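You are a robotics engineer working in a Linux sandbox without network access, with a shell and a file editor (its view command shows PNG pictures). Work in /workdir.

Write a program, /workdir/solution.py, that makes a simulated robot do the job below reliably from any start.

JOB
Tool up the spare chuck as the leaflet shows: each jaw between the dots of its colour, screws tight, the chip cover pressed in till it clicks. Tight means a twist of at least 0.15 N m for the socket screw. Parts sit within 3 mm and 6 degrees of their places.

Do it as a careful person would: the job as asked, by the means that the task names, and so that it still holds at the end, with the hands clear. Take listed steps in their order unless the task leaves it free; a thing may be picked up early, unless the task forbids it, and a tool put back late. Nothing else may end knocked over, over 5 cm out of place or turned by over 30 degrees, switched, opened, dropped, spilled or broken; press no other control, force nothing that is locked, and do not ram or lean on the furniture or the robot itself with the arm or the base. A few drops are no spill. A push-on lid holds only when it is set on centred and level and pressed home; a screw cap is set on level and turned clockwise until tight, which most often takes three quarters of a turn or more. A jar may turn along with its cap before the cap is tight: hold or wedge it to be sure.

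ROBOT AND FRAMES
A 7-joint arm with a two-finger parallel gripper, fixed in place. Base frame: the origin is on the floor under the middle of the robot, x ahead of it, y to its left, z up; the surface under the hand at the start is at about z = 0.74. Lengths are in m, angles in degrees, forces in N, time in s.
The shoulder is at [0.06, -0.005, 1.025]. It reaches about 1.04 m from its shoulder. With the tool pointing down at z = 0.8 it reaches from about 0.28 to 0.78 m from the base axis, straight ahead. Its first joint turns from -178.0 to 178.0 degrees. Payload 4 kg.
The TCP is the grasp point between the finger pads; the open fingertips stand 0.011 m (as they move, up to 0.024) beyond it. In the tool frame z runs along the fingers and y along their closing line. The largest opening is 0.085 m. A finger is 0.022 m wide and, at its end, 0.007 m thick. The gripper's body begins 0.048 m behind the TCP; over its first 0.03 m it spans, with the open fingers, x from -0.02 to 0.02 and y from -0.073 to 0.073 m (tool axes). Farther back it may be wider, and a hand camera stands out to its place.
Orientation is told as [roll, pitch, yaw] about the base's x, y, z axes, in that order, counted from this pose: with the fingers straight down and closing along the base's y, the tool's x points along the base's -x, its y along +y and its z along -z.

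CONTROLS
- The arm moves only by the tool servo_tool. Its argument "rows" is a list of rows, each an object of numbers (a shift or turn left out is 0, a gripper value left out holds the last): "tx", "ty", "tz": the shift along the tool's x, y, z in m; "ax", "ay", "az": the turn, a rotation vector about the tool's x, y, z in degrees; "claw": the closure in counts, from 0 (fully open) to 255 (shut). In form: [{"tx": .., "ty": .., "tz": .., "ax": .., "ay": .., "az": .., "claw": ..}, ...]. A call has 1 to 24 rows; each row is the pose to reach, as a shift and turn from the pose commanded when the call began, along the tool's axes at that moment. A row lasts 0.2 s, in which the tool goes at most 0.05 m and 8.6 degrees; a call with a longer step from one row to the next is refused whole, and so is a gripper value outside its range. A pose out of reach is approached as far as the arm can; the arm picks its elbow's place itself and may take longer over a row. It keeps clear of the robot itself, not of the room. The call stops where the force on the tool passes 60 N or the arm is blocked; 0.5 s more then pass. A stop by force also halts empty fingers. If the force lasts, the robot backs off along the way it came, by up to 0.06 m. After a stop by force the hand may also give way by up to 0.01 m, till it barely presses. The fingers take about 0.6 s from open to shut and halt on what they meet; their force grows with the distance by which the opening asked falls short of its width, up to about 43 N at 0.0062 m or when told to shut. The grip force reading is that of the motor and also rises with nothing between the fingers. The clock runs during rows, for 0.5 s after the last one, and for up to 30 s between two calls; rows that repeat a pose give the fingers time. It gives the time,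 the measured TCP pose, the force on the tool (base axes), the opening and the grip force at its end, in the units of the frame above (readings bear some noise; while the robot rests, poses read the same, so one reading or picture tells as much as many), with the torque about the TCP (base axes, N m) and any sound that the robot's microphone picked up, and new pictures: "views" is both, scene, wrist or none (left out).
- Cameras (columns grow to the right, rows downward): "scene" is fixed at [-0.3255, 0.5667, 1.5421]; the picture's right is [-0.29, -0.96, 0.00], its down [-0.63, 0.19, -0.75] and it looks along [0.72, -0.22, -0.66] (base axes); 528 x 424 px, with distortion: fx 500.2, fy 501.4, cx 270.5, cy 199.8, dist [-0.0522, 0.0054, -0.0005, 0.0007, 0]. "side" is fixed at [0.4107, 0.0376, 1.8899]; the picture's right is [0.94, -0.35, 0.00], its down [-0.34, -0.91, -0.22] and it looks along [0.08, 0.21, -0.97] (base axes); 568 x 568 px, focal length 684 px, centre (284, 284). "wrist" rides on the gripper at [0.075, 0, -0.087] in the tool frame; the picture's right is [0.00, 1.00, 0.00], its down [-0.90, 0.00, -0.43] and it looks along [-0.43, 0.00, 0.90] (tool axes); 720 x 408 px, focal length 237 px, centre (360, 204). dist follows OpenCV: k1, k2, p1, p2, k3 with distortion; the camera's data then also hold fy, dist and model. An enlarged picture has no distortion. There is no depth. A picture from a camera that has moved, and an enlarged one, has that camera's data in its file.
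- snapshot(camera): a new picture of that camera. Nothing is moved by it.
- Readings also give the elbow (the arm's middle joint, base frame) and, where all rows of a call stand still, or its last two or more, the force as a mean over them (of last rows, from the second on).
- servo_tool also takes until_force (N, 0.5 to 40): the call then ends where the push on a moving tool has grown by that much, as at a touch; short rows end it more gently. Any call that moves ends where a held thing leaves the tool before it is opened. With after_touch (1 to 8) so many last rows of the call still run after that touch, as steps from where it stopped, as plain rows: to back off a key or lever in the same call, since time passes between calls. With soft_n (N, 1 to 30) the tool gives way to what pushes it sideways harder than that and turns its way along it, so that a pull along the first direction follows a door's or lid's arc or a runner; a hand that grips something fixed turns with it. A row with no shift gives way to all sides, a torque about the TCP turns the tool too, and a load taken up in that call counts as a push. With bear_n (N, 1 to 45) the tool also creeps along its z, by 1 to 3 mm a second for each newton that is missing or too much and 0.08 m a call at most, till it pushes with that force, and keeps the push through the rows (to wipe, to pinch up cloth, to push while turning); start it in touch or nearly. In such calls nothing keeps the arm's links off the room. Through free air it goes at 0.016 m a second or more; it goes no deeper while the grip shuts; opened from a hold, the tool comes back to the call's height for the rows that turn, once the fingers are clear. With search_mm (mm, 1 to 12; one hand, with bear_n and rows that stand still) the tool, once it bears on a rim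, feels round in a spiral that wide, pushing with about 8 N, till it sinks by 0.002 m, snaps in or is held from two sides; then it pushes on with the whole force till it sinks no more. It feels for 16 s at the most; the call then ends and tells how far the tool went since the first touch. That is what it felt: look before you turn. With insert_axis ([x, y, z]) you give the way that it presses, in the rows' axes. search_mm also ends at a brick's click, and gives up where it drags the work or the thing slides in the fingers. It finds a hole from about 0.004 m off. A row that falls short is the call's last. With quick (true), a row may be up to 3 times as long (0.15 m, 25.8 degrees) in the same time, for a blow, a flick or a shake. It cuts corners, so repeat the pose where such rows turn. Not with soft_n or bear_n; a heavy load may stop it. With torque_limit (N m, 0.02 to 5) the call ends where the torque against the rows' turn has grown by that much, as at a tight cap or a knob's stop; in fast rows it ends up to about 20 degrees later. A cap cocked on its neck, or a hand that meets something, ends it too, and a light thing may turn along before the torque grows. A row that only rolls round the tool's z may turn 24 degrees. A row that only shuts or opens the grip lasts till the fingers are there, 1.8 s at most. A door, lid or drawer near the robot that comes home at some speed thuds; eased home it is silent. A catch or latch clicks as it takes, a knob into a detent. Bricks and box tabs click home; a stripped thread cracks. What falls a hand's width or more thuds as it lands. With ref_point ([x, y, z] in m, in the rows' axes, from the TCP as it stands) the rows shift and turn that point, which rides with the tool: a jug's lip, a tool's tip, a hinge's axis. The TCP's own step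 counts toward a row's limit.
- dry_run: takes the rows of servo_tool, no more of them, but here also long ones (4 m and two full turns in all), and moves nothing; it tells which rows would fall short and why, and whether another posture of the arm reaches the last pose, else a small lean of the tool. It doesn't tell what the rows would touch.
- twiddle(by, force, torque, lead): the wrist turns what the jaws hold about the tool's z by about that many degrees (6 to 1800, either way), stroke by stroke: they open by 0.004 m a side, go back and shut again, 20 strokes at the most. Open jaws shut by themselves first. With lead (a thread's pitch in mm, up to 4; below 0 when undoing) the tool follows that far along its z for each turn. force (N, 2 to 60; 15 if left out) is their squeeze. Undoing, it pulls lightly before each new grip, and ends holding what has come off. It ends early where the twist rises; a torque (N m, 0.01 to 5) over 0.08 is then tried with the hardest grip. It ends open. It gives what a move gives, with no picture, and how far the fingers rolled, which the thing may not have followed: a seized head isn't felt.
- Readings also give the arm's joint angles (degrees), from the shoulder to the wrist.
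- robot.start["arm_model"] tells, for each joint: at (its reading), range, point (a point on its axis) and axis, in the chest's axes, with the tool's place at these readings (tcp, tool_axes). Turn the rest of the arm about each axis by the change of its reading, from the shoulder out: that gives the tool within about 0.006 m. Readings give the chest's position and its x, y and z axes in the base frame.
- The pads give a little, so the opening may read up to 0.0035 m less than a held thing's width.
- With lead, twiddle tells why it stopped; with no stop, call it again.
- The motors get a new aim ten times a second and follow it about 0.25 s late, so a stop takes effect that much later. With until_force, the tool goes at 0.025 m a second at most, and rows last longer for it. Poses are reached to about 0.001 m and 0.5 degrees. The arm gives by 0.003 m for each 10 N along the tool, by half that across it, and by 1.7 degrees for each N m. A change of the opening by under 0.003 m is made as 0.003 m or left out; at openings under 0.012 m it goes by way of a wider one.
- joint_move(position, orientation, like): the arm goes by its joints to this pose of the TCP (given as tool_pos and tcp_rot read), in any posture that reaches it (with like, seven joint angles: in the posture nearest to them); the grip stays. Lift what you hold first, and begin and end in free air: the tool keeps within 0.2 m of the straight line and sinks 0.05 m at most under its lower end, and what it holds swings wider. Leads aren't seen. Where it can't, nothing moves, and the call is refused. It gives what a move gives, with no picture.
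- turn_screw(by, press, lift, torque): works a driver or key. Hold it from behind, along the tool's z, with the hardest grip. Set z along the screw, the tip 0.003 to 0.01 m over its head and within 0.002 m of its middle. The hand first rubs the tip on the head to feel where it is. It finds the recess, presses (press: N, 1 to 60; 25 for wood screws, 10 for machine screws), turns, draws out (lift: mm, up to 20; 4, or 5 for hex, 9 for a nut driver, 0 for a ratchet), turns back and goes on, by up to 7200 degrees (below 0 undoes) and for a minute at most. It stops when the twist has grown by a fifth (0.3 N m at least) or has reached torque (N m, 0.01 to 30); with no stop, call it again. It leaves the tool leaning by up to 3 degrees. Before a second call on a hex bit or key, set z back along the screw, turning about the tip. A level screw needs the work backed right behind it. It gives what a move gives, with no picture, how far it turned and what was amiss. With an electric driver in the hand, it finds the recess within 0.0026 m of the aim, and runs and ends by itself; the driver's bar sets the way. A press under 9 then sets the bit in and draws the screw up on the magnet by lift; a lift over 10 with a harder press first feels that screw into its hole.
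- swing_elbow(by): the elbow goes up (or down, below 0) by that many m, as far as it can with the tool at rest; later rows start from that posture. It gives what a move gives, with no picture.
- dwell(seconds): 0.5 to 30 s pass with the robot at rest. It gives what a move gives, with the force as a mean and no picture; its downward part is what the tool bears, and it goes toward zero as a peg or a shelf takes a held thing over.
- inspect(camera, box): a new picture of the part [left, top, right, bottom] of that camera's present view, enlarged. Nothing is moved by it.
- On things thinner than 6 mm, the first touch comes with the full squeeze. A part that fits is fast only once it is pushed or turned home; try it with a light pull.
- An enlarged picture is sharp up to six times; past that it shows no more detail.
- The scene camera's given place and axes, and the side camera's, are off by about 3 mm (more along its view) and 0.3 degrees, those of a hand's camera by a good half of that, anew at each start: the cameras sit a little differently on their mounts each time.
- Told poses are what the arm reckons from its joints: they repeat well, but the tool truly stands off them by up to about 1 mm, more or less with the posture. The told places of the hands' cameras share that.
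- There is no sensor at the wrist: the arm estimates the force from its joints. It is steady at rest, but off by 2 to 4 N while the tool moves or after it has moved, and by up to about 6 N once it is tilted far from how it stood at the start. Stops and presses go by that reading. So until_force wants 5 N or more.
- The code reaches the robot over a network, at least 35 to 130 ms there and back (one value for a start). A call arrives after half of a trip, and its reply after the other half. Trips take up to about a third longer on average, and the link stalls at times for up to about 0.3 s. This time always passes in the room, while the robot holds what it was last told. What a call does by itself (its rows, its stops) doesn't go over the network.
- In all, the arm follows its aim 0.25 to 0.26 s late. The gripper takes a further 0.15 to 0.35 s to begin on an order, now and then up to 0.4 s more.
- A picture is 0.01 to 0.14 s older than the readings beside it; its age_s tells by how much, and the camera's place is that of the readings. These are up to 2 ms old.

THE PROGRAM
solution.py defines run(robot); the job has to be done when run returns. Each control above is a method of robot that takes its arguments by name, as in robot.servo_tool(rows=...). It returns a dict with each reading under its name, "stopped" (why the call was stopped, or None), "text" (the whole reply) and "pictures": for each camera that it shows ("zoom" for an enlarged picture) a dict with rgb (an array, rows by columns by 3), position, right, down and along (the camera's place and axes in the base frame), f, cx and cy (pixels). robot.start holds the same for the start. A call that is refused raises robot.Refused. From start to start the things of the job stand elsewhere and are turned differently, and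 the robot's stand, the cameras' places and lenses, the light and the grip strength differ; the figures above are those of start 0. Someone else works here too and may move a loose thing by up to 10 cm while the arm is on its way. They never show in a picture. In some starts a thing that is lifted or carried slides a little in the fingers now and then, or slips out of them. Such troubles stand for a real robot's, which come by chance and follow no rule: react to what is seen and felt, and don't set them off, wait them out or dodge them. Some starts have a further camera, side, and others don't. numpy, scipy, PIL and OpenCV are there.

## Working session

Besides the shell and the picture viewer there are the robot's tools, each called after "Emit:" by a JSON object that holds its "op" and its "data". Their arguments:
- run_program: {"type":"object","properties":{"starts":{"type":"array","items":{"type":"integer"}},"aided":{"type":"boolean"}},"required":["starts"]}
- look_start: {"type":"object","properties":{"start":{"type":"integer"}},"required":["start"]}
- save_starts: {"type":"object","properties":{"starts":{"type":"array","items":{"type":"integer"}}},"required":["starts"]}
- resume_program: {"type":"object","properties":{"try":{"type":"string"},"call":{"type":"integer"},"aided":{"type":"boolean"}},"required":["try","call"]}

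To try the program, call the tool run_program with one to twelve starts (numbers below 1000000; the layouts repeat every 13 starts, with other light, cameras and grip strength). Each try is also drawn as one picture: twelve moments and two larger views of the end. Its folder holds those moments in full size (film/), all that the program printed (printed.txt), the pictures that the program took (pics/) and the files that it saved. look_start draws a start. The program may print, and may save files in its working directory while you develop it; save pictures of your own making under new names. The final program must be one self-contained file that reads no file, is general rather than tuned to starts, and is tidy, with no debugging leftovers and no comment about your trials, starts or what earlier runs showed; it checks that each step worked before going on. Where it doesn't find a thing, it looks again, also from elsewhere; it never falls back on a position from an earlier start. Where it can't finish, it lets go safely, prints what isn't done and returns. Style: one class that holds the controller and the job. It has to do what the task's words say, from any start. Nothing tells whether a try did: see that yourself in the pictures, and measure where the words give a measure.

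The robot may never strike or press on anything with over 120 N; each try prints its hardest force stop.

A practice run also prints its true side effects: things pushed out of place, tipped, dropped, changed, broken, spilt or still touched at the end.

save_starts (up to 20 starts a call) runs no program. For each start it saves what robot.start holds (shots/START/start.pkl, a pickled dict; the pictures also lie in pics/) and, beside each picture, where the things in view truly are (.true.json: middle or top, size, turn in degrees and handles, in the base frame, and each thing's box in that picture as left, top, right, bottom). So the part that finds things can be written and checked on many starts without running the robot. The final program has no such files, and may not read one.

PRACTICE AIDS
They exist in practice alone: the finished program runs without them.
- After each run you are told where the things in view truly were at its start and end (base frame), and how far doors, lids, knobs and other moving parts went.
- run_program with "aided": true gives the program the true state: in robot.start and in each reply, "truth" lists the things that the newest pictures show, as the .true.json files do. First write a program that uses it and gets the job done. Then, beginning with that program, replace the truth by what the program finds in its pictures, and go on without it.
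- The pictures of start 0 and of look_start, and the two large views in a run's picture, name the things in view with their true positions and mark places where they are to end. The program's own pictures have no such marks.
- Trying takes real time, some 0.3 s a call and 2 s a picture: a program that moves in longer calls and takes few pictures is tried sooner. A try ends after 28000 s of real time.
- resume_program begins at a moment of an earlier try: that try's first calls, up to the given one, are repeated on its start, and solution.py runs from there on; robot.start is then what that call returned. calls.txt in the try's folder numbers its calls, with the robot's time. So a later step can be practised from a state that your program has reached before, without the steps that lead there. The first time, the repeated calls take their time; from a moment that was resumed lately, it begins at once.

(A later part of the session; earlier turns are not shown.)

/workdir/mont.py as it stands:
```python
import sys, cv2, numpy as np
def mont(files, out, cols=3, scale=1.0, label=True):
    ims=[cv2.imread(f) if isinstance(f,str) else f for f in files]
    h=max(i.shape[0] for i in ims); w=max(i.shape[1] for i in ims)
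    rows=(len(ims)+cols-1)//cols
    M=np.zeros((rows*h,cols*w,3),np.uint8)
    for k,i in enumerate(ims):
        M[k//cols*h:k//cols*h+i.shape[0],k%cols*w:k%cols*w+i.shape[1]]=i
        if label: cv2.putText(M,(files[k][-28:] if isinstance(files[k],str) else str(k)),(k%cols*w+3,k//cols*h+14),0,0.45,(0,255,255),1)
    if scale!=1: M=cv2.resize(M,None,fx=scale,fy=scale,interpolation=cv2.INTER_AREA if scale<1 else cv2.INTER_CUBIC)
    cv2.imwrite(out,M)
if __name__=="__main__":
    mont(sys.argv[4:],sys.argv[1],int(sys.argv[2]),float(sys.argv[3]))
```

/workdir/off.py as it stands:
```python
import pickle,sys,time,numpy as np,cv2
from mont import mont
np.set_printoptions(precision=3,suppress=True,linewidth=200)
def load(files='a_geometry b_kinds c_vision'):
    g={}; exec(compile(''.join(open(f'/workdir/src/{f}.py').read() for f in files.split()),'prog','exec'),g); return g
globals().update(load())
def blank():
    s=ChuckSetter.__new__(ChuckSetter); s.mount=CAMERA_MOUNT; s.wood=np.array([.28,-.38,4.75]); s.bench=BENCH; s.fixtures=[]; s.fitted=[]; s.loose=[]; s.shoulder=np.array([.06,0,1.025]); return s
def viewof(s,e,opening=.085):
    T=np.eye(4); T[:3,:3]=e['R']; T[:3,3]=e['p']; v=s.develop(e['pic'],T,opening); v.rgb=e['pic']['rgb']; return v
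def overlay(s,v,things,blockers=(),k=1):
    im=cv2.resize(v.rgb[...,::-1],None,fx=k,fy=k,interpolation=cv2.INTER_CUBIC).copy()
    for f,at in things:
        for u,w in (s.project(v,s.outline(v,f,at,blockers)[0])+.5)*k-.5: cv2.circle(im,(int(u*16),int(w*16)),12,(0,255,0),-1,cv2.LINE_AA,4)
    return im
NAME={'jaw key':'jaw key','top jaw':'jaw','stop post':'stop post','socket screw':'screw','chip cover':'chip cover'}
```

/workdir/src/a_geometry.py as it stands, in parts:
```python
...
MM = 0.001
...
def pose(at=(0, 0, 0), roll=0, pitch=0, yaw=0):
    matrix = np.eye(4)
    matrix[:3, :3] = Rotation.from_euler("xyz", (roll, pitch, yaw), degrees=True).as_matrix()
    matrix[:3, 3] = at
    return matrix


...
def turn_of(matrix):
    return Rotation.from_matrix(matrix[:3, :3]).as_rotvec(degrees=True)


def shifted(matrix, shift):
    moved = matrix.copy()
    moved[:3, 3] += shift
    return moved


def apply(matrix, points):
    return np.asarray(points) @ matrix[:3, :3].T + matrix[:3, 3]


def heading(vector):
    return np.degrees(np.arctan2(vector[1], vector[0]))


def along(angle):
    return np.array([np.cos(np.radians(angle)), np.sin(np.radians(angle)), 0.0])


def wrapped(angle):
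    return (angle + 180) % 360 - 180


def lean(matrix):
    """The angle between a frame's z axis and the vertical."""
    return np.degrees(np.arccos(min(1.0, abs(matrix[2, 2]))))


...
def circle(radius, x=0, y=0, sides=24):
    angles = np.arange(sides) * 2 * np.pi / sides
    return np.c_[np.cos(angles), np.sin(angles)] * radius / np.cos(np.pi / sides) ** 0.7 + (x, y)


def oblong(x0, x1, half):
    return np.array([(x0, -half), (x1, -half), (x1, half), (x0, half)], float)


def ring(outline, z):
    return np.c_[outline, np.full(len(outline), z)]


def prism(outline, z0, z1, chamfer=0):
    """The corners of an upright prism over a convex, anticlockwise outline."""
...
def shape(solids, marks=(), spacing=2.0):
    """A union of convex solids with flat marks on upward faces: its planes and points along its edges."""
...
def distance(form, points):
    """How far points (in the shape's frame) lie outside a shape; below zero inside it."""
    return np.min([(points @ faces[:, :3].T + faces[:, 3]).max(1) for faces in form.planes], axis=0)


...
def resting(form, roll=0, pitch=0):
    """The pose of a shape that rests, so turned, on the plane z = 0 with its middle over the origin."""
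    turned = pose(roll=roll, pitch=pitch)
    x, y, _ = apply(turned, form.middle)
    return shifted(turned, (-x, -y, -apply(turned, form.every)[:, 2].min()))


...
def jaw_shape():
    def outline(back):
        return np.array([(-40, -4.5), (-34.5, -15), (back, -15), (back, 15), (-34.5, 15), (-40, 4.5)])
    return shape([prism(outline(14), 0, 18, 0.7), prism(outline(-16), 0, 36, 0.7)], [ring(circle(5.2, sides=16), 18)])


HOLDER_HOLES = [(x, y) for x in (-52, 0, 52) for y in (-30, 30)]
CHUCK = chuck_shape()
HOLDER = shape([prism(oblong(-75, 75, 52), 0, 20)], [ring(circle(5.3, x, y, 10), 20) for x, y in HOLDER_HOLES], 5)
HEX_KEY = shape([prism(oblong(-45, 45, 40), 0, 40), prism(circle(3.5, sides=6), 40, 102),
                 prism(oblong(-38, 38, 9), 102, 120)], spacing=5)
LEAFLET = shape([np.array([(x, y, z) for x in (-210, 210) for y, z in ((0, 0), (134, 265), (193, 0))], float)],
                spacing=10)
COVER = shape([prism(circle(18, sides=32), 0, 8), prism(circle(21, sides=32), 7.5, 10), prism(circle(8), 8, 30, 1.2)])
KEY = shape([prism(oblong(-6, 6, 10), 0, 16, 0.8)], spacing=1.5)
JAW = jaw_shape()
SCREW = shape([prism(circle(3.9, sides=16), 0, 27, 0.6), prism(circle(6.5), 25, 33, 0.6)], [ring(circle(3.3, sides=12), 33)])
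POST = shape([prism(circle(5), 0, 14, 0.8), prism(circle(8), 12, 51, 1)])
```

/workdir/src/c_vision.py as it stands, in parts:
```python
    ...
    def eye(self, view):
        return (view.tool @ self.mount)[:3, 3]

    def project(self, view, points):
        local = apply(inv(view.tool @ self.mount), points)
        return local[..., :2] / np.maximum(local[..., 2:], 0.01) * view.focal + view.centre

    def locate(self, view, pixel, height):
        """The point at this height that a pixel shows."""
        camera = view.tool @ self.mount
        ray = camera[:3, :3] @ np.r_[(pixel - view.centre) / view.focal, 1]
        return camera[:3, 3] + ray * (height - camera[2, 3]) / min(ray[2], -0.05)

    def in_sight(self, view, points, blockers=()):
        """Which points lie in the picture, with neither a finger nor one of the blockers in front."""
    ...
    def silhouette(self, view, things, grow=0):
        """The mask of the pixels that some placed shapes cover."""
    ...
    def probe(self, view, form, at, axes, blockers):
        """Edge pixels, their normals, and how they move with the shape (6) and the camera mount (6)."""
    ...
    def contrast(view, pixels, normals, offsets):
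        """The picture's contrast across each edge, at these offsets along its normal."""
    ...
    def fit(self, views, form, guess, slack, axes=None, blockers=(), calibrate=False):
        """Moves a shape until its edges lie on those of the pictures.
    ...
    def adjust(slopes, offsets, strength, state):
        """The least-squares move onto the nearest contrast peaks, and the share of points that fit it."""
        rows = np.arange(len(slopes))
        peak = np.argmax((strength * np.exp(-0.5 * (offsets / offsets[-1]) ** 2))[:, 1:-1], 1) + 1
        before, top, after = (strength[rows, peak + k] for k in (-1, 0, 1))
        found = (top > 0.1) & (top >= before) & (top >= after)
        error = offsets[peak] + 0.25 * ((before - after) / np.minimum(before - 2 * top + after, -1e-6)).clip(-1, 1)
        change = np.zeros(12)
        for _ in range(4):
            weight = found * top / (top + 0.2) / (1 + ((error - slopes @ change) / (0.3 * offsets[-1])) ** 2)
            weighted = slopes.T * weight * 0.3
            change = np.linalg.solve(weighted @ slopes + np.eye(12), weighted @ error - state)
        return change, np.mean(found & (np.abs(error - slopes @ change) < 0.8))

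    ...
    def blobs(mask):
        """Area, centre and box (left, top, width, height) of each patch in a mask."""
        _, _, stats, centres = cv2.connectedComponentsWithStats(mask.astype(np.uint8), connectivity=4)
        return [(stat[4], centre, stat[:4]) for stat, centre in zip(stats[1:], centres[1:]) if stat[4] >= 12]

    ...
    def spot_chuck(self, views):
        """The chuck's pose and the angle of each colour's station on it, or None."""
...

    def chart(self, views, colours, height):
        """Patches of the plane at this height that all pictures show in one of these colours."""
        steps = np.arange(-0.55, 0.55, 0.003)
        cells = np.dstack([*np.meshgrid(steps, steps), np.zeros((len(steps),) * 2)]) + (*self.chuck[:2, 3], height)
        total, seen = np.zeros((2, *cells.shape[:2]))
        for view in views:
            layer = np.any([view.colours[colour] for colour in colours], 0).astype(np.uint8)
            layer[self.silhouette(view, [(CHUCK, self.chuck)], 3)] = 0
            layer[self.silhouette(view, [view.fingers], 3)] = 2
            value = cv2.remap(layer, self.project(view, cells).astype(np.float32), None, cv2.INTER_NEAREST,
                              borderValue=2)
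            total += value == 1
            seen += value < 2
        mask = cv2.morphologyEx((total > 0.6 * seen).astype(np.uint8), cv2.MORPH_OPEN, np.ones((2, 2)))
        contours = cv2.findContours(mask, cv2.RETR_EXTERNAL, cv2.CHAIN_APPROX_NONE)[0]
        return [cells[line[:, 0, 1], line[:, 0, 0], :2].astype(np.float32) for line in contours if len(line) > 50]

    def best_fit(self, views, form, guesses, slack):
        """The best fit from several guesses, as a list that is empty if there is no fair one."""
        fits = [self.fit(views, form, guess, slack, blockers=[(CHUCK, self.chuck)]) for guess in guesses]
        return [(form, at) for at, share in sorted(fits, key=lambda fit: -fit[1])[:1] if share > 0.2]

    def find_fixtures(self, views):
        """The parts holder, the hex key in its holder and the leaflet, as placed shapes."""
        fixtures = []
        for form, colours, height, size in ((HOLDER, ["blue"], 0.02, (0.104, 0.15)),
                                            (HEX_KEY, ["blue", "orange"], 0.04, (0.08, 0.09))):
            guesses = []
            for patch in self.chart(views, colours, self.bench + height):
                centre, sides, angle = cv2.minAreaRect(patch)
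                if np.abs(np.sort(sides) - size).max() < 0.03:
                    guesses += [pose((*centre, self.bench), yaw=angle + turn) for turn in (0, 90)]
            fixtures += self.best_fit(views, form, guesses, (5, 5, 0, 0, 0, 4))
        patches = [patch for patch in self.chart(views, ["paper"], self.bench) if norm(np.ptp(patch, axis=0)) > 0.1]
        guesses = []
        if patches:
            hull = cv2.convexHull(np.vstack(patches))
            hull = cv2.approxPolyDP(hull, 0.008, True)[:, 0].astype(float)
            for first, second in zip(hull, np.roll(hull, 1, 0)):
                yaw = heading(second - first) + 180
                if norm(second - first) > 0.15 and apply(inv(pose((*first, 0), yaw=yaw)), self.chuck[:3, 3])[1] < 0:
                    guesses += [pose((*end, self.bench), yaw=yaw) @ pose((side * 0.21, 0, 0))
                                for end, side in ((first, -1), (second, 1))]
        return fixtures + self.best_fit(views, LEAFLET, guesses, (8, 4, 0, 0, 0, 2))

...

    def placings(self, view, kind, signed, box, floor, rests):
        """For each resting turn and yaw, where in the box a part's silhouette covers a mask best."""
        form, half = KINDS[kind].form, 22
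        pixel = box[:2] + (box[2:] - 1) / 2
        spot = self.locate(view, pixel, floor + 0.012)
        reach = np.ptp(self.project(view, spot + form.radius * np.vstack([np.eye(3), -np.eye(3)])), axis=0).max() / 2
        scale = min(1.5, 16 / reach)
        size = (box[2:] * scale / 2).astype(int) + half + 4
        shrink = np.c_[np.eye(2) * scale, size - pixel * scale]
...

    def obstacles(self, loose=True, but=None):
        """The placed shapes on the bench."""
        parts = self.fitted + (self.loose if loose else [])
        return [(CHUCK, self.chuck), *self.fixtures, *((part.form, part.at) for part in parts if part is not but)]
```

```bash
cd /workdir; python3 - <<'E'
s=open('src/a_geometry.py').read()
s=s.replace("""HEX_KEY = shape([prism(oblong(-45, 45, 40), 0, 40), prism(circle(3.5, sides=6), 40, 102),
                 prism(oblong(-38, 38, 9), 102, 120)], spacing=5)""","""HEX_KEY = shape([prism(oblong(-45, 45, 40), 0, 40), prism(circle(3.5, sides=6), 40, 102),
                 prism(circle(38, sides=12), 102, 120)], spacing=5)  # with room for the handle at any turn""")
open('src/a_geometry.py','w').write(s)
s=open('src/c_vision.py').read()
s=s.replace('''    def chart(self, views, colours, height):
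        """Patches of the plane at this height that all pictures show in one of these colours."""''','''    def chart(self, views, colour, height):
        """Outlines of the patches of the plane at this height that most pictures show in this colour."""''')
s=s.replace("layer = np.any([view.colours[colour] for colour in colours], 0).astype(np.uint8)","layer = view.colours[colour].astype(np.uint8)")
s=s.replace("layer[self.silhouette(view, [view.fingers], 3)] = 2",'layer[self.silhouette(view, [view.fingers], 3) | view.colours["orange"]] = 2')
s=s.replace("if share > 0.2]","if share > 0.1]")
s=s.replace('''        for form, colours, height, size in ((HOLDER, ["blue"], 0.02, (0.104, 0.15)),
                                            (HEX_KEY, ["blue", "orange"], 0.04, (0.08, 0.09))):''','''        for form, height, size in ((HOLDER, 0.02, (0.104, 0.15)), (HEX_KEY, 0.04, (0.08, 0.09))):''')
s=s.replace("self.chart(views, colours, self","self.chart(views, \"blue\", self").replace('["paper"], self','"paper", self')
s=s.replace("np.abs(error - slopes @ change) < 0.8","np.abs(error - slopes @ change) < 1")
a=s.index('    def placings'); b=s.index('    def obstacles')
s=s[:a]+'''    def placings(self, view, kind, signed, box, floor, rest):
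        """Where in the box a part so resting covers a mask best: one placing, and one turned well away from it."""
        form, half = KINDS[kind].form, 22
        rested = resting(form, *rest)
        pixel = box[:2] + (box[2:] - 1) / 2
        height = floor + apply(rested, form.middle)[2]
        spot = self.locate(view, pixel, height)
        reach = np.ptp(self.project(view, spot + form.radius * np.vstack([np.eye(3), -np.eye(3)])), axis=0).max() / 2
        scale = min(1.5, 16 / reach)
        size = (box[2:] * scale / 2).astype(int) + half + 4
        patch = cv2.warpAffine(signed, np.c_[np.eye(2) * scale, size - pixel * scale], tuple(2 * size + 1))
        solids = [apply(rested, corners) for corners in form.corners]
        if form is KEY:  # its sides mirror the bench: only the upper face is grey
            solids = [corners[corners[:, 2] > corners[:, 2].max() - 0.3 * MM] for corners in solids]
        results = []
        for yaw in range(0, 1 if KINDS[kind].round and lean(rested) < 1 else 180 if form is KEY else 360, 15):
            at = pose((*spot[:2], floor), yaw=yaw)
            inside = np.zeros((2 * half + 1,) * 2, np.uint8)
            for corners in solids:
                pixels = (self.project(view, apply(at, corners)) - pixel) * scale + half
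                cv2.fillConvexPoly(inside, cv2.convexHull(np.rint(pixels * 16).astype(np.int32)), 1, shift=4)
            rim = cv2.dilate(inside, np.ones((5, 5))) - inside
            kernel = (inside / inside.sum() - rim / rim.sum()).astype(np.float32) / 2
            _, match, _, corner = cv2.minMaxLoc(cv2.matchTemplate(patch, kernel, cv2.TM_CCORR))
            results.append((match, yaw, at, pixel + (np.array(corner) + half - size) / scale))
        results.sort(key=lambda result: -result[0])
        others = [result for result in results if abs(wrapped(result[1] - results[0][1])) > 60]
        return [Record(kind=kind, form=form, match=match, usual=rest in KINDS[kind].rests[:1],
                       at=shifted(at @ rested, self.locate(view, centre, height) - spot))
                for match, _, at, centre in results[:1] + others[:1]]

    def holder_hole(self, point, within):
        """The bottom of the parts holder's hole that lies this near to a point, or None."""
        holes = [apply(at, (x * MM, y * MM, 0.006)) for form, at in self.fixtures if form is HOLDER
                 for x, y in HOLDER_HOLES]
        return next((hole for hole in holes if norm((hole - point)[:2]) < within), None)

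    def explain(self, view, colour, signed, box, blockers):
        """The part that explains a patch of colour best, or None."""
        hole = self.holder_hole(self.locate(view, box[:2] + box[2:] / 2, self.bench + 0.035), 0.012)
        if colour == "dark" and hole is not None:
            options = self.placings(view, "screw", signed, box, hole[2], (0, 0))
            for option in options:
                option.at, option.match = pose(hole), option.match + 0.2
        else:
            options = [option for kind, traits in KINDS.items() if traits.colour == colour for rest in traits.rests
                       for option in self.placings(view, kind, signed, box, self.bench, rest)]
        options.sort(key=lambda option: -option.match - 0.1 * option.usual)
        parts = [option for option in options[:5] if option.match > max(0.5, options[0].match - 0.15)
                 and self.confirm(view, option, blockers)]
        return max(parts, key=lambda part: part.score, default=None)

    def confirm(self, view, part, blockers):
        """Fits a supposed part to the picture's edges and scores it; false if it cannot be there."""
        points = apply(part.at, part.form.points[::4])
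        depth = min(distance(form, apply(inv(at), points)).min() for form, at in blockers)
        if depth < -0.005 and self.holder_hole(part.at[:3, 3], 0.001) is None:
            return False
        if self.in_sight(view, points, blockers).mean() < 0.45:
            return False
        part.at, part.share = self.fit([view], part.form, part.at, (1.5, 1.5, 0, 0, 0, 5), blockers=blockers)
        part.score = part.match + part.share + 0.12 * part.usual
        return part.share > 0.2 and part.score > 1.0

    def detect(self, view):
        """All loose parts that a picture shows."""
        blockers = self.obstacles(loose=False)
        covered = self.silhouette(view, [view.fingers, *(thing for thing in blockers if thing[0] is not HOLDER)], 2)
        holder = self.silhouette(view, [thing for thing in blockers if thing[0] is HOLDER], 3)
        drab = ((view.colours["dark"] | view.colours["grey"]) & ~covered).astype(np.uint8)
        _, labels, stats, centres = cv2.connectedComponentsWithStats(drab, connectivity=4)
        floor = np.array([self.patch_width(view, stat[4], centre) > 0.07 for stat, centre in zip(stats, centres)])
        floor = cv2.dilate(floor[labels] * drab, np.ones((5, 5))) > 0
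        parts = []
        for colour in ("red", "blue", "yellow", "dark", "grey"):
            mask = view.colours[colour]
            masked = mask & (covered | floor | (holder & (colour == "blue")))
            if colour == "grey":
                masked |= mask & self.silhouette(view, [(part.form, part.at) for part in parts], 2)
            tried = set()
            while True:
                signed = np.where(masked, 0, 2.0 * mask - 1).astype(np.float32)
                boxes = [box for area, pixel, box in self.blobs(mask & ~masked)
                         if 0.007 < self.patch_width(view, area, pixel) < 0.08 and tuple(box) not in tried]
                tried |= {tuple(box) for box in boxes}
                fresh = [part for box in boxes if (part := self.explain(view, colour, signed, box, blockers))]
                if not fresh:
                    break
                masked |= self.silhouette(view, [(part.form, part.at) for part in fresh], 3) & mask
                parts += fresh
        return [part for part in parts if norm(part.at[:2, 3] - self.shoulder[:2]) < 1.0]

    def patch_width(self, view, area, pixel):
        """The side of the square, on the bench, that covers as many pixels."""
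        spot = self.locate(view, pixel, self.bench + 0.015)
        return np.sqrt(area) * apply(inv(view.tool @ self.mount), spot)[2] / view.focal

'''+s[b:]
open('src/c_vision.py','w').write(s)
s=open('t1.py').read().replace('p.cover','p.match'); open('t1.py','w').write(s)
E
export OMP_NUM_THREADS=1 OPENBLAS_NUM_THREADS=1; (python3 t1.py 101 102 103 104 105 106  > /tmp/a.txt 2>&1 &  python3 t1.py 107 108 109 110 111 112 >/tmp/b.txt 2>&1; wait); cat /tmp/a.txt /tmp/b.txt | sed 's/{.*}//' | cut -c1-260
```

```text
101 0.57 [0.642 0.218]  [('chuck', [-1.0, -1.0], 0), ('hex k', [-0.0, -1.0], 0), ('leafl', [2.0, 0.0], 0)] 0.8
    cov2(0.89,0.70) key4(0.71,0.79) key2(0.83,0.56) key2(0.81,0.53) scr2(0.63,0.59) scr2(0.71,0.62) scr2(0.64,0.66) pos2(0.78,0.61) pos2(0.72,0.46) pos3(0.77,0.62) jaw2(0.89,0.70) jaw2(0.84,0.53) jaw2(0.87,0.48) 4.2
102 0.46 [0.536 0.324]  [('chuck', [-2.0, -1.0], 0), ('hex k', [2.0, 4.0], 90), ('leafl', [1.0, 0.0], 0)] 0.8
    cov2(0.85,0.65) key1(0.79,0.53) key2(0.81,0.48) key2(0.82,0.56) scr3(0.58,0.58) scr2(0.79,0.61) scr2(0.89,0.56) pos1(0.72,0.62) pos1(0.62,0.51) pos3(0.83,0.56) jaw2(0.93,0.57) jaw2(0.81,0.58) jaw2(0.86,0.52) 4.2
103 0.43 [0.609 0.184]  [('chuck', [1.0, -0.0], 0), ('hex k', [0.0, 0.0], 0), ('leafl', [3.0, 2.0], 0)] 1.1
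   FALSE 1 jaw key [ 0.491 -0.016  0.75 ] 90 0.78 0.29 stop post 0.019
    cov2(0.82,0.50) MISS:jaw key[0.287, 0.375, 0.748] key1(0.64,0.42) key1(0.81,0.55) scr2(0.64,0.33) scr2(0.78,0.57) scr2(0.71,0.65) pos2(0.74,0.46) pos2(0.77,0.56) pos2(0.79,0.53) jaw3(0.89,0.57) jaw2(0.85,0.36) jaw3(0.89,0.50) 5.4
104 0.54 [0.501 0.36 ]  [('chuck', [-1.0, -0.0], 0), ('hex k', [1.0, 0.0], 0), ('leafl', [1.0, 2.0], 0)] 0.7
    cov2(0.80,0.76) key2(0.78,0.58) key2(0.71,0.69) key2(0.77,0.50) scr4(0.70,0.60) scr2(0.65,0.59) scr2(0.80,0.62) pos1(0.80,0.46) pos3(0.77,0.58) pos1(0.78,0.56) jaw3(0.84,0.74) jaw2(0.78,0.49) jaw1(0.88,0.58) 5.6
105 0.59 [ 0.51  -0.251]  [('chuck', [-0.0, -0.0], 0), ('hex k', [4.0, 5.0], 89), ('leafl', [1.0, -1.0], 0)] 1.0
    cov2(0.87,0.81) key4(0.81,0.62) key1(0.72,0.50) key2(0.86,0.58) scr2(0.71,0.54) scr1(0.81,0.73) scr1(0.73,0.40) pos1(0.59,0.33) pos2(0.78,0.38) pos3(0.82,0.55) jaw3(0.88,0.62) jaw3(0.82,0.68) jaw2(0.87,0.65) 6.7
106 0.63 [0.362 0.432]  [('chuck', [1.0, 1.0], 0), ('hex k', [8.0, 1.0], -90), ('leafl', [3.0, 3.0], 0)] 0.9
    cov2(0.87,0.78) key2(0.72,0.61) key2(0.80,0.59) key2(0.79,0.71) scr3(0.70,0.67) scr3(0.61,0.65) scr2(0.66,0.77) pos2(0.82,0.42) pos3(0.86,0.61) pos3(0.65,0.55) jaw3(0.88,0.65) jaw2(0.77,0.67) jaw2(0.91,0.62) 5.9
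107 0.53 [0.501 0.361]  [('chuck', [-1.0, -0.0], 0), ('hex k', [-1.0, 0.0], 0), ('leafl', [-2.0, 10.0], -1)] 1.0
   FALSE 4 stop post [0.206 0.54  0.748] 90 0.62 0.51 top jaw 0.012
   FALSE 6 screw [0.122 0.901 0.746] 83 0.54 0.41 top jaw 0.366
    cov2(0.83,0.76) key2(0.81,0.58) key1(0.63,0.54) key1(0.81,0.59) scr3(0.64,0.59) scr2(0.93,0.74) scr2(0.85,0.70) pos2(0.81,0.58) pos3(0.80,0.48) pos2(0.78,0.42) jaw2(0.90,0.67) jaw2(0.82,0.66) jaw2(0.92,0.58) 5.4
108 0.36 [ 0.51  -0.198]  [('chuck', [-0.0, 2.0], 0), ('hex k', [-0.0, 2.0], 0), ('leafl', [1.0, 2.0], 0)] 0.7
    cov2(0.91,0.44) key2(0.71,0.44) key2(0.73,0.54) MISS:jaw key[0.561, 0.141, 0.748] scr2(0.74,0.56) scr3(0.93,0.57) scr1(0.86,0.47) pos3(0.83,0.46) pos2(0.80,0.41) pos2(0.80,0.42) jaw3(0.89,0.50) jaw3(0.79,0.46) jaw2(0.88,0.57) 4.7
109 0.58 [0.573 0.289]  [('chuck', [-0.0, -1.0], 0), ('hex k', [-0.0, -2.0], 0), ('leafl', [2.0, -1.0], 0)] 1.1
    cov2(0.89,0.79) key2(0.82,0.67) key1(0.78,0.65) key1(0.70,0.53) scr3(0.73,0.60) scr1(0.79,0.61) scr2(0.77,0.67) pos2(0.73,0.57) pos2(0.78,0.58) pos1(0.80,0.56) jaw2(0.90,0.64) jaw3(0.72,0.60) jaw2(0.87,0.53) 5.4
110 0.56 [ 0.509 -0.201]  [('chuck', [-2.0, -1.0], 0), ('hex k', [-2.0, -0.0], 0), ('leafl', [-1.0, -2.0], 0)] 0.7
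    cov3(0.88,0.72) key2(0.73,0.64) key2(0.86,0.59) key4(0.76,0.73) scr3(0.65,0.68) scr2(0.90,0.55) scr2(0.89,0.53) pos2(0.81,0.66) pos2(0.76,0.40) pos2(0.84,0.63) jaw3(0.88,0.67) jaw3(0.86,0.64) jaw2(0.86,0.59) 4.8
111 0.34 [0.645 0.218]  [('chuck', [1.0, 0.0], 0), ('hex k', [-3.0, 1.0], 0), ('leafl', [-2.0, -0.0], -1)] 0.7
   FALSE 1 stop post [0.569 0.063 0.765] 0 0.7 0.53 stop post 0.005
   FALSE 1 screw [0.515 0.062 0.746] 83 0.68 0.5 socket screw 0.006
    cov2(0.83,0.73) MISS:jaw key[0.32, 0.24, 0.748] key2(0.79,0.59) key2(0.65,0.64) scr2(0.70,0.64) scr1(0.73,0.58) scr2(0.70,0.60) pos2(0.79,0.50) pos1(0.81,0.64) pos2(0.73,0.60) jaw2(0.83,0.61) jaw2(0.82,0.59) jaw2(0.89,0.62) 4.2
112 0.49 [ 0.658 -0.202]  [('chuck', [-2.0, -1.0], 0), ('hex k', [-1.0, -2.0], 0), ('leafl', [1.0, -4.0], 0)] 1.0
    cov2(0.89,0.74) key2(0.82,0.43) key2(0.85,0.45) key2(0.79,0.49) scr3(0.61,0.61) scr2(0.71,0.54) scr2(0.61,0.69) pos1(0.81,0.47) pos2(0.81,0.40) pos3(0.69,0.57) jaw3(0.90,0.67) jaw2(0.81,0.59) jaw2(0.86,0.59) 5.0
```

```bash
cd /workdir; cat > t4.py <<'E'
from off import *
col=dict(wood=(90,140,180),paper=(255,255,255),grey=(160,160,160),dark=(60,60,60),red=(0,0,255),blue=(255,0,0),yellow=(0,255,255),orange=(0,128,255))
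ims=[]
for st,P in ((103,(.287,.375,.756)),(108,(.561,.141,.756)),(111,(.32,.24,.756))):
  L=pickle.load(open(f'runs/007_start{st}/log.pkl','rb')); s=blank()
  for e in L[:7]:
    v=viewof(s,e); u,w=s.project(v,np.array(P)).astype(int)
    if not(0<u<720 and 0<w<408): continue
    m=np.zeros_like(v.rgb); m[:]=(0,90,0)
    for n,c in col.items(): m[v.colours[n]]=c
    print(st,u,w,v.rgb[w,u],s.wood)
    for im in (v.rgb[...,::-1],m): ims.append(cv2.resize(np.pad(im,((30,30),(30,30),(0,0)))[w:w+60,u:u+60],None,fx=3,fy=3,interpolation=0))
mont(ims,'pics/tmp.png',6,1)
E
python3 t4.py
```

```text
103 187 163 [204 207 204] [ 0.282 -0.429  4.66 ]
103 213 303 [198 200 202] [ 0.284 -0.437  4.673]
108 284 149 [255 253 253] [ 0.317 -0.403  4.691]
108 294 320 [227 216 208] [ 0.319 -0.408  4.723]
111 67 119 [208 190 177] [ 0.316 -0.406  4.919]
111 118 247 [169 124  84] [ 0.329 -0.424  4.872]
111 127 344 [168 123  83] [ 0.334 -0.437  4.878]
```

View /workdir/pics/tmp.png

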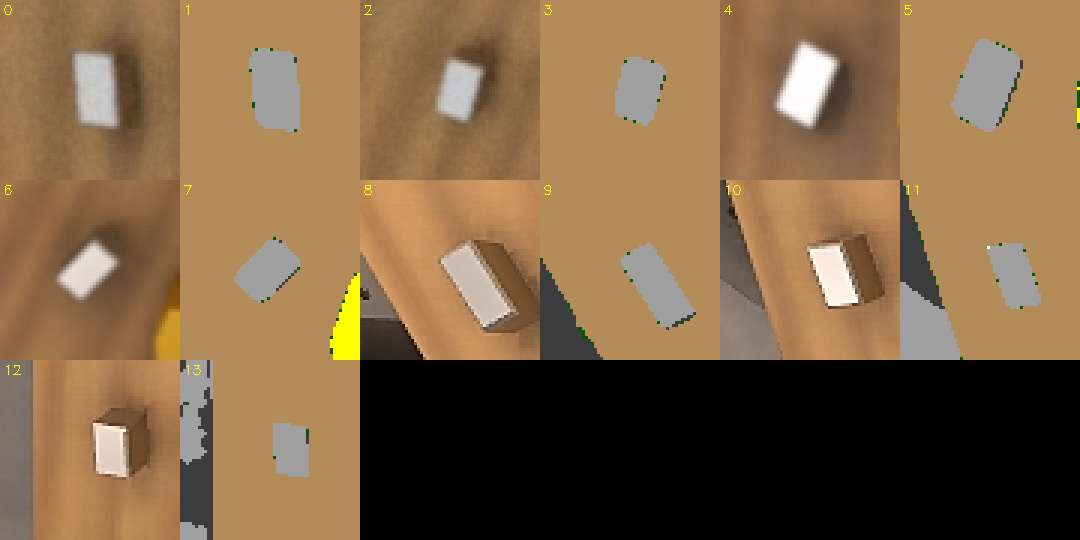

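```bash
cd /workdir; cat > t5.py <<'E'
from off import *
for st in map(int,sys.argv[1:]):
    L=pickle.load(open(f'runs/007_start{st}/log.pkl','rb')); s=blank(); t0=time.time()
    V=[viewof(s,e) for e in L if e['tag']=='survey']; th=L[-1]['things']
    s.chuck,stn=s.spot_chuck(V); s.fixtures=s.find_fixtures(V); out=[]
    for k,e in enumerate(L):
        if e['tag']!='close': continue
        v=viewof(s,e); t=e['thing']; P=s.detect(v); good=False
        for p in P:
            c=apply(p.at,p.form.middle); er=norm(c-t['centre'])
            if er<.004 and p.kind.endswith(NAME[t['name']]) and abs(lean(p.at)-t['tilt'])<10 and (p.form is not JAW or abs(wrapped(heading(p.at[:,0])-t['yaw']))<3): good=True; out.append('%s %.2f/%.2f'%(p.kind.split()[-1][:3],p.match,p.share))
            elif min(norm(c-u['centre']) for u in th if u['centre']!=t['centre'])>.005: print('   FALSE',st,k,p.kind,c,round(lean(p.at)),round(p.match,2),round(p.share,2),t['name'],round(er,3))
        if not good: print('   MISS',st,k,t['name'],t['centre'],t['tilt'])
    print(st,' '.join(sorted(out)),round(time.time()-t0))
E
export OMP_NUM_THREADS=1 OPENBLAS_NUM_THREADS=1; (python3 t5.py 101 102 103 104 105 106  > /tmp/a.txt 2>&1 &  python3 t5.py 107 108 109 110 111 112 >/tmp/b.txt 2>&1; wait); cat /tmp/a.txt /tmp/b.txt | cut -c1-260
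```

```text
101 cov 0.89/0.52 jaw 0.82/0.46 jaw 0.85/0.53 jaw 0.89/0.56 key 0.79/0.67 key 0.89/0.61 key 0.94/0.62 pos 0.83/0.68 pos 0.85/0.60 pos 0.85/0.64 scr 0.75/0.28 scr 0.77/0.42 scr 0.83/0.50 5
102 cov 0.90/0.56 jaw 0.82/0.38 jaw 0.89/0.40 jaw 0.92/0.42 key 0.78/0.63 key 0.79/0.49 key 0.86/0.65 pos 0.60/0.72 pos 0.62/0.52 pos 0.85/0.70 scr 0.70/0.36 scr 0.80/0.36 scr 0.84/0.38 4
   MISS 103 19 stop post [0.863, -0.164, 0.765] 0
103 cov 0.78/0.47 jaw 0.80/0.45 jaw 0.90/0.39 jaw 0.93/0.45 key 0.88/0.38 key 0.88/0.50 key 0.92/0.44 pos 0.81/0.61 pos 0.82/0.47 scr 0.76/0.26 scr 0.79/0.36 scr 0.83/0.43 3
104 cov 0.91/0.59 jaw 0.76/0.37 jaw 0.85/0.41 jaw 0.88/0.33 key 0.72/0.69 key 0.85/0.60 key 0.87/0.47 pos 0.85/0.72 pos 0.88/0.62 pos 0.89/0.63 scr 0.75/0.39 scr 0.79/0.32 scr 0.83/0.34 4
105 cov 0.87/0.40 jaw 0.77/0.49 jaw 0.84/0.52 jaw 0.87/0.54 key 0.88/0.51 key 0.91/0.61 key 0.92/0.61 pos 0.82/0.71 pos 0.84/0.53 pos 0.84/0.68 scr 0.75/0.39 scr 0.81/0.62 scr 0.85/0.52 4
106 cov 0.90/0.70 jaw 0.77/0.36 jaw 0.88/0.42 jaw 0.89/0.46 key 0.67/0.65 key 0.80/0.65 key 0.85/0.60 pos 0.82/0.73 pos 0.84/0.61 pos 0.85/0.65 scr 0.76/0.43 scr 0.81/0.47 scr 0.83/0.38 4
107 cov 0.89/0.54 jaw 0.76/0.40 jaw 0.82/0.33 jaw 0.90/0.53 key 0.82/0.60 key 0.85/0.52 key 0.86/0.58 pos 0.85/0.69 pos 0.85/0.74 pos 0.85/0.78 scr 0.71/0.34 scr 0.81/0.43 scr 0.82/0.55 5
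   MISS 108 10 top jaw [0.426, 0.032, 0.758] 0
108 cov 0.91/0.48 jaw 0.88/0.37 jaw 0.93/0.33 key 0.79/0.40 key 0.80/0.47 key 0.85/0.47 pos 0.86/0.52 pos 0.87/0.49 pos 0.89/0.48 scr 0.83/0.35 scr 0.85/0.42 scr 0.89/0.35 5
109 cov 0.88/0.46 jaw 0.73/0.53 jaw 0.85/0.50 jaw 0.86/0.50 key 0.77/0.59 key 0.80/0.52 key 0.88/0.56 pos 0.71/0.55 pos 0.81/0.51 pos 0.83/0.50 scr 0.77/0.32 scr 0.79/0.49 scr 0.80/0.56 4
110 cov 0.87/0.44 jaw 0.76/0.45 jaw 0.85/0.46 jaw 0.91/0.58 key 0.84/0.57 key 0.89/0.61 key 0.90/0.60 pos 0.85/0.78 pos 0.86/0.66 pos 0.87/0.52 scr 0.78/0.51 scr 0.79/0.33 scr 0.82/0.52 3
   MISS 111 14 stop post [0.873, 0.184, 0.765] 0
111 cov 0.85/0.26 jaw 0.77/0.42 jaw 0.85/0.29 jaw 0.87/0.37 key 0.83/0.44 key 0.88/0.37 key 0.89/0.37 pos 0.81/0.28 pos 0.82/0.32 scr 0.73/0.32 scr 0.80/0.44 scr 0.80/0.47 3
112 cov 0.89/0.54 jaw 0.77/0.23 jaw 0.86/0.46 jaw 0.90/0.54 key 0.75/0.66 key 0.81/0.45 key 0.84/0.62 pos 0.85/0.55 pos 0.86/0.70 pos 0.86/0.71 scr 0.78/0.28 scr 0.81/0.47 scr 0.81/0.47 4
```

```bash
cd /workdir; cat > t6.py <<'E'
from off import *
ims=[]
for st,ks in ((103,[19]),(108,[10]),(111,[14]),(106,'jaw'),(110,'screw'),(110,'cover')):
    L=pickle.load(open(f'runs/007_start{st}/log.pkl','rb')); s=blank()
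    V=[viewof(s,e) for e in L if e['tag']=='survey']
    s.chuck,stn=s.spot_chuck(V); s.fixtures=s.find_fixtures(V)
    if isinstance(ks,str): ks=[k for k,e in enumerate(L) if e['tag']=='close' and ks in e['thing']['name'].split()[-1]][:2]
    for k in ks:
        v=viewof(s,L[k]); P=s.detect(v); print(st,k,[(p.kind,p.at[:3,3],round(lean(p.at)),round(p.share,2)) for p in P])
        im=overlay(s,v,[(p.form,p.at) for p in P],k=2 if P else 1); h,w=im.shape[:2]
        ims.append(im[h//2-250:h//2+250,w//2-250:w//2+250] if P else cv2.resize(im,(500,283)))
mont(ims,'pics/tmp.png',3,1)
E
python3 t6.py
```

```text
103 19 []
108 10 []
111 14 []
106 8 [('yellow jaw', array([0.178, 0.669, 0.74 ]), 0, np.float64(0.46))]
106 9 [('blue jaw', array([0.249, 0.581, 0.74 ]), 0, np.float64(0.36))]
110 15 [('screw', array([ 0.409, -0.289,  0.744]), 83, np.float64(0.33))]
110 17 [('screw', array([ 0.423, -0.449,  0.746]), 0, np.float64(0.52))]
110 12 [('chip cover', array([ 0.554, -0.065,  0.74 ]), 0, np.float64(0.44))]
```

View /workdir/pics/tmp.png

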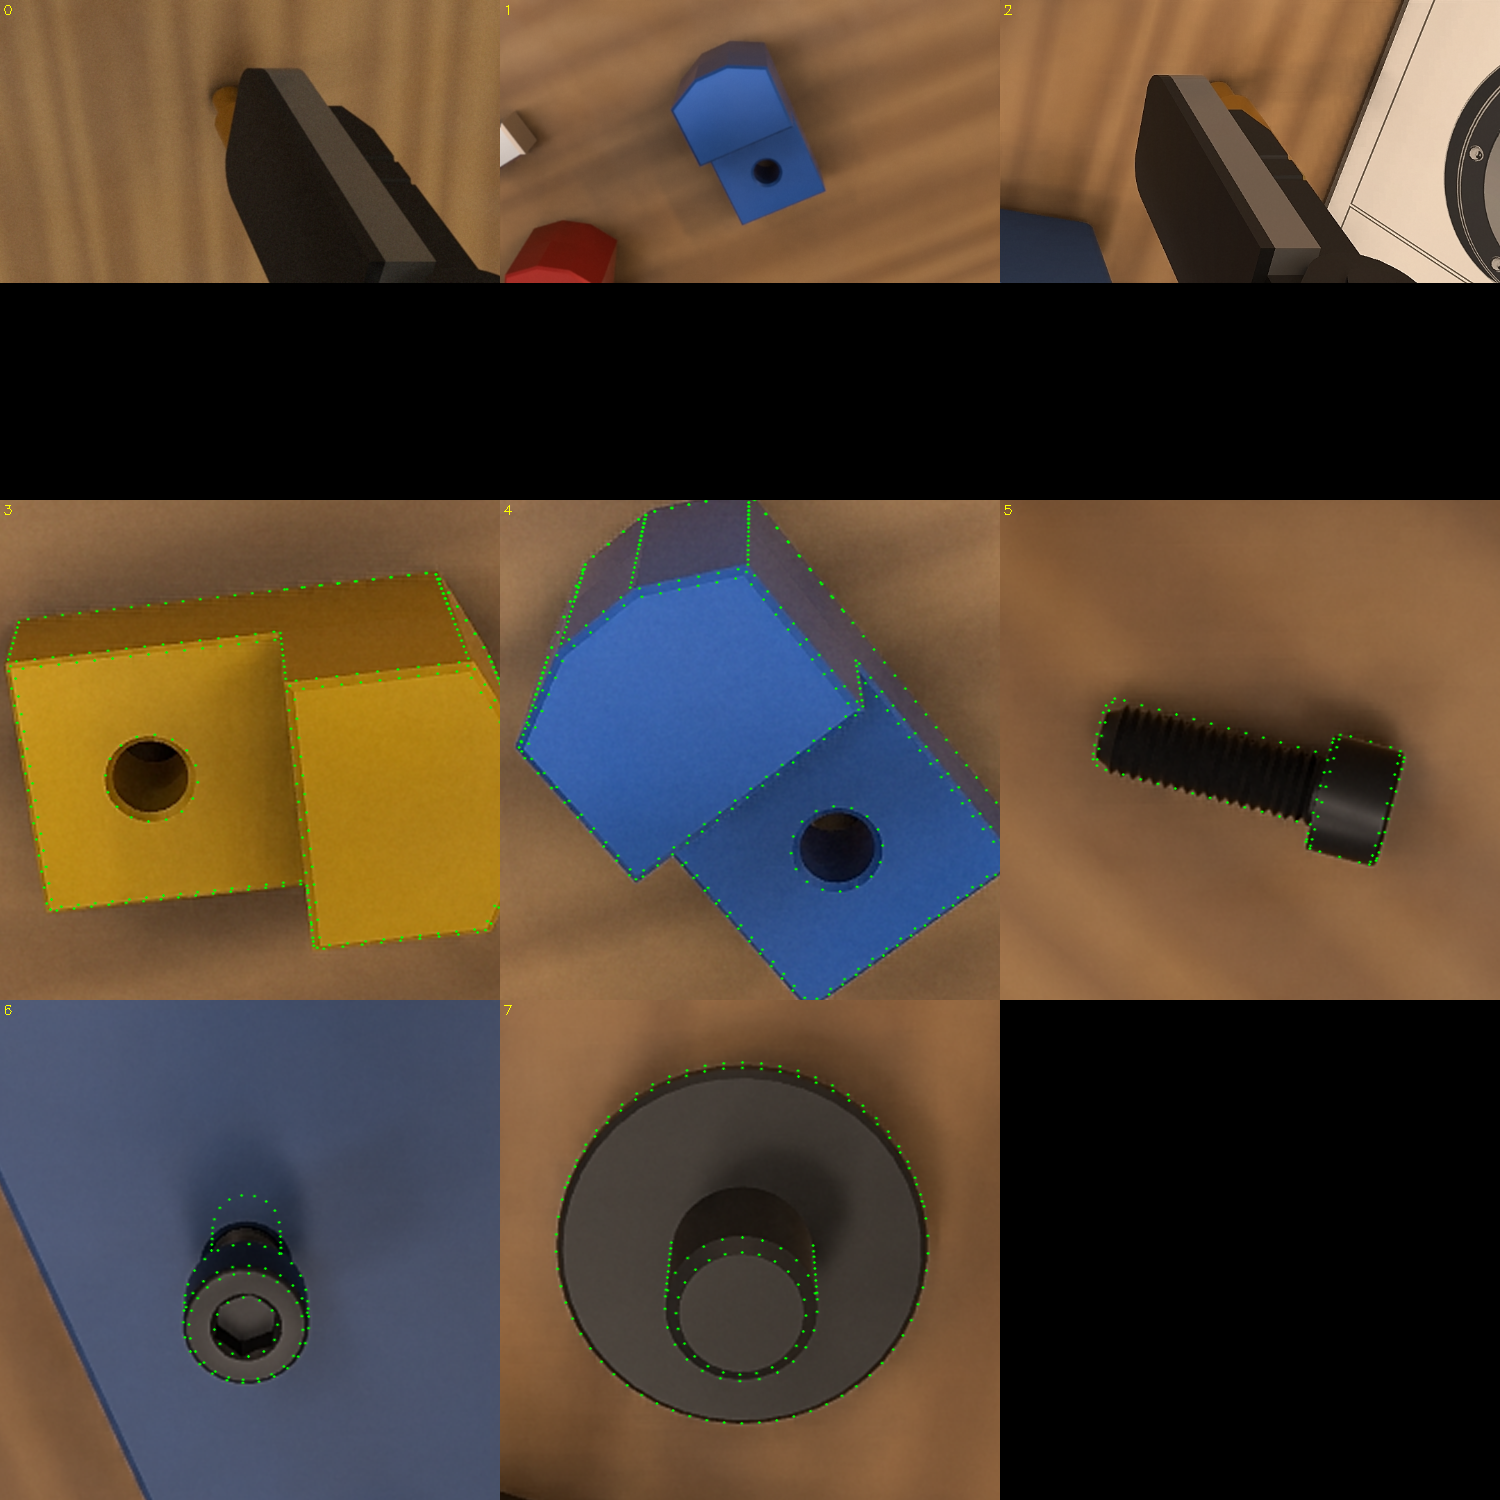

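```bash
cd /workdir; python3 - <<'E'
s=open('src/c_vision.py').read()
s=s.replace("signed = np.where(masked, 0, 2.0 * mask - 1).astype(np.float32)","signed = np.where(mask, ~masked, -1.0 * ground).astype(np.float32)")
s=s.replace('''        parts = []
        for colour in ("red"''','''        ground = view.colours["wood"] | (view.colours["blue"] & holder)
        parts = []
        for colour in ("red"''')
open('src/c_vision.py','w').write(s)
E
cat > t7.py <<'E'
from off import *
D={}
for st in (101,104,105,106,107,109,110,112):
    L=pickle.load(open(f'runs/007_start{st}/log.pkl','rb')); s=blank()
    V=[viewof(s,e) for e in L if e['tag']=='survey']
    s.chuck,stn=s.spot_chuck(V); s.fixtures=s.find_fixtures(V)
    for e in L:
        if e['tag']=='close' and NAME[e['thing']['name']] in sys.argv[1:]:
            v=viewof(s,e)
            for p in s.detect(v):
                if norm(apply(p.at,p.form.middle)-e['thing']['centre'])<.004:
                    v.colours=None; v.rgb=None; D.setdefault(NAME[e['thing']['name']],[]).append((v,s.fit([v],p.form,p.at,(.5,.5,1,0,0,1))[0]))
def jaw(nose,flat,corner,riser,back,half,lo,hi,c,hole):
    o=lambda b:np.array([(nose,-flat),(corner,-half),(b,-half),(b,half),(corner,half),(nose,flat)])
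    return shape([prism(o(back),0,lo,c),prism(o(riser),0,hi,c)],[ring(circle(hole,sides=16),lo)])
def cover(R,z0,z1,c,r,top,k): return shape([prism(circle(18,sides=32),0,7),prism(circle(R,sides=32),z0,z1,c),prism(circle(r),8,top,k)])
def screw(r,c,R,k,sock): return shape([prism(circle(r,sides=16),0,27,c),prism(circle(R),25,33,k)],[ring(circle(sock,sides=12),33)])
def post(R,c): return shape([prism(circle(5),0,14,.8),prism(circle(R),12,51,c)])
def key(a,b,c): return shape([prism(oblong(-a,a,b),0,16,c)],spacing=1.5)
M={'jaw':(jaw,[-40,4.5,-34.5,-16,14,15,18,36,.7,5.2]),'chip cover':(cover,[21,7,10,.3,8,30,1.2]),'screw':(screw,[3.7,.6,6.5,.6,3.3]),'stop post':(post,[8,1]),'jaw key':(key,[6,10,.8])}
for n,d in D.items():
    f,x=M[n]; x=np.array(x,float); d=d[:14]
    def sc(x):
        F=f(*x); o=[]
        for v,at in d:
            pix,nr,J=s.probe(v,F,at,pose(at[:3,3]),()); off=np.linspace(-2,2,9); G=s.contrast(v,pix,nr,off)
            J=J*np.r_[.0005,.0005,.0003,0,0,.5,np.zeros(6)]; ch,_=s.adjust(J,off,G,np.zeros(12)); G=s.contrast(v,pix+nr*(J@ch)[:,None],nr,np.array([-.5,0,.5]))[:,1]
            o.append((G/(G+.5)).mean())
        return np.mean(o)
    best=sc(x); print(n,len(d),best)
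    for step in (.4,.2,.2,.1):
        for i in range(len(x)):
            for sg in (1,-1):
                while True:
                    y=x.copy(); y[i]+=sg*step
                    if n=='chip cover' and y[3]<0: break
                    b=sc(y)
                    if b>best+2e-4: best,x=b,y
                    else: break
        F=f(*x); d=[(v,s.fit([v],F,at,(.3,.3,.3,0,0,.5))[0]) for v,at in d]; best=sc(x)
    print(n,x,best,np.mean([s.fit([v],F,at,(.3,.3,.3,0,0,.5))[1] for v,at in d]))
E
export OMP_NUM_THREADS=1 OPENBLAS_NUM_THREADS=1; (python3 t7.py jaw 'jaw key' > /tmp/a.txt 2>&1 &  python3 t7.py 'chip cover' screw 'stop post' >/tmp/b.txt 2>&1; wait); cat /tmp/a.txt /tmp/b.txt | cut -c1-260
```

```text
jaw 14 0.575348
jaw [-40.    4.9 -34.9 -16.   14.2  15.   18.2  36.    0.7   5. ] 0.60895115 0.6112002112430993
jaw key 14 0.5746859
jaw key [ 6. 10.  1.] 0.5943789 0.6709674383587426
chip cover 8 0.5826788
chip cover [21.   7.2 10.5  0.8  8.  29.6  1.4] 0.65462196 0.7238636363636364
screw 14 0.6091434
screw [3.6 1.9 6.5 0.1 3.8] 0.6959118 0.5469772850460439
stop post 14 0.6352022
stop post [8. 1.] 0.6352888 0.6664928024151324
```

```bash
cd /workdir; python3 - <<'E'
s=open('src/a_geometry.py').read()
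s=s.replace("[(-40, -4.5), (-34.5, -15), (back, -15), (back, 15), (-34.5, 15), (-40, 4.5)]","[(-40, -5), (-35, -15), (back, -15), (back, 15), (-35, 15), (-40, 5)]").replace("ring(circle(5.2, sides=16), 18)","ring(circle(5.1, sides=16), 18)")
s=s.replace("prism(circle(21, sides=32), 7.5, 10), prism(circle(8), 8, 30, 1.2)","prism(circle(21, sides=32), 7.2, 10.5, 0.8),\n               prism(circle(8), 8, 30, 1.4)")
s=s.replace("0, 16, 0.8)]","0, 16, 0.95)]").replace("prism(circle(3.9, sides=16), 0, 27, 0.6), prism(circle(6.5), 25, 33, 0.6)], [ring(circle(3.3, sides=12), 33)]","prism(circle(3.7, sides=16), 0, 27, 1.2), prism(circle(6.5), 25, 33, 0.4)],\n              [ring(circle(3.6, sides=12), 33)]")
open('src/a_geometry.py','w').write(s)
E
cat > t8.py <<'E'
from off import *
L=pickle.load(open('runs/005_start0/log.pkl','rb')); s=blank()
print([(e['tag'],round(e['pic']['f'])) for e in L][:14])
V=[viewof(s,e) for e in L[:30] if 'chuck' in e['tag'] or 'cal' in e['tag']]
s.chuck,stn=s.spot_chuck(V); 
for i in range(3):
    t=time.time(); s.chuck,sh=s.fit(V,CHUCK,s.chuck,(2,2,2,0,0,1),axes=s.chuck,calibrate=True); d=s.mount@inv(CAMERA_MOUNT)
    print(s.chuck[:3,3]*1000,heading(s.chuck[:,0]),sh,(s.mount[:3,3]-CAMERA_MOUNT[:3,3])*1000,turn_of(d),time.time()-t)
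def chuck(FR,FZ,R,c,bore,x0,x1,y,h,mc,p0,p1,py,sh,dot,ph):
    solids = [prism(circle(FR, sides=48), -70, FZ), prism(circle(R, sides=48), -60, 0, c)]
    marks = [ring(circle(bore), 0)]
    for angle in (0, 120, 240):
        station = pose(yaw=angle)
        solids.append(apply(station, prism(oblong(x0, x1, y), -8, h,mc)))
        marks += [apply(station, mark) for mark in (ring(oblong(p0, p1, py), h), ring(circle(sh, 66, 0, 12), h),
            ring(circle(dot, 64, 25, 16), 0), ring(circle(dot, 64, -25, 16), 0), ring(circle(ph, *60 * along(60)[:2], 16), 0))]
    return shape(solids, marks, spacing=4)
x=np.array([100,-60,79.5,1,18.9,24,82,15,10,0,33,47,11,4.7,6.5,5.7])
def sc(x):
    F=chuck(*x); o=[]
    for v in V[:5]:
        P,T=s.outline(v,F,s.chuck); pix=s.project(v,P); r=s.project(v,P+1e-4*T)-pix; nr=r[:,::-1]*(1,-1)/norm(r,axis=1)[:,None]
        G=s.contrast(v,pix,nr,np.array([-.5,0,.5]))[:,1]; o.append((G/(G+1.5)).mean())
    return np.mean(o)
best=sc(x); print(best)
for step in (1,.4,.2):
    for i in range(len(x)):
        if i==9: continue
        for sg in (1,-1):
            while True:
                y=x.copy(); y[i]+=sg*step; b=sc(y)
                if b>best+1e-4: best,x=b,y
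                else: break
print(x,best)
mont([overlay(s,V[0],[(chuck(*x),s.chuck)],k=2)],'pics/tmp.png',1,1)
E
python3 t8.py
```

```text
[('chuck', 494), ('chuck', 493), ('chuck', 493), ('chuck', 496), ('chuck', 494), ('chuck', 494), ('detail', 1185), ('detail', 953), ('detail', 1145), ('detail', 948), ('detail', 1137), ('detail', 1179), ('detail', 1145), ('detail', 1185)]
[502.024 361.151 809.681] 44.96747752489128 0.575925925925926 [ 1.227 -0.199 -0.308] [ 0.043 -0.083  0.003] 0.25671958923339844
[502.022 361.152 809.713] 44.97357327975362 0.5738767948124132 [ 1.282 -0.241 -0.294] [ 0.034 -0.101 -0.005] 0.2577812671661377
[502.018 361.152 809.73 ] 44.97580188429966 0.5736452061139417 [ 1.295 -0.256 -0.298] [ 0.03  -0.105 -0.006] 0.24675965309143066
0.5566824
[100.  -58.   79.5   1.   18.9  24.   81.6  15.   10.    0.   32.8  47.   11.    4.7   6.5   5.7] 0.5660203
```

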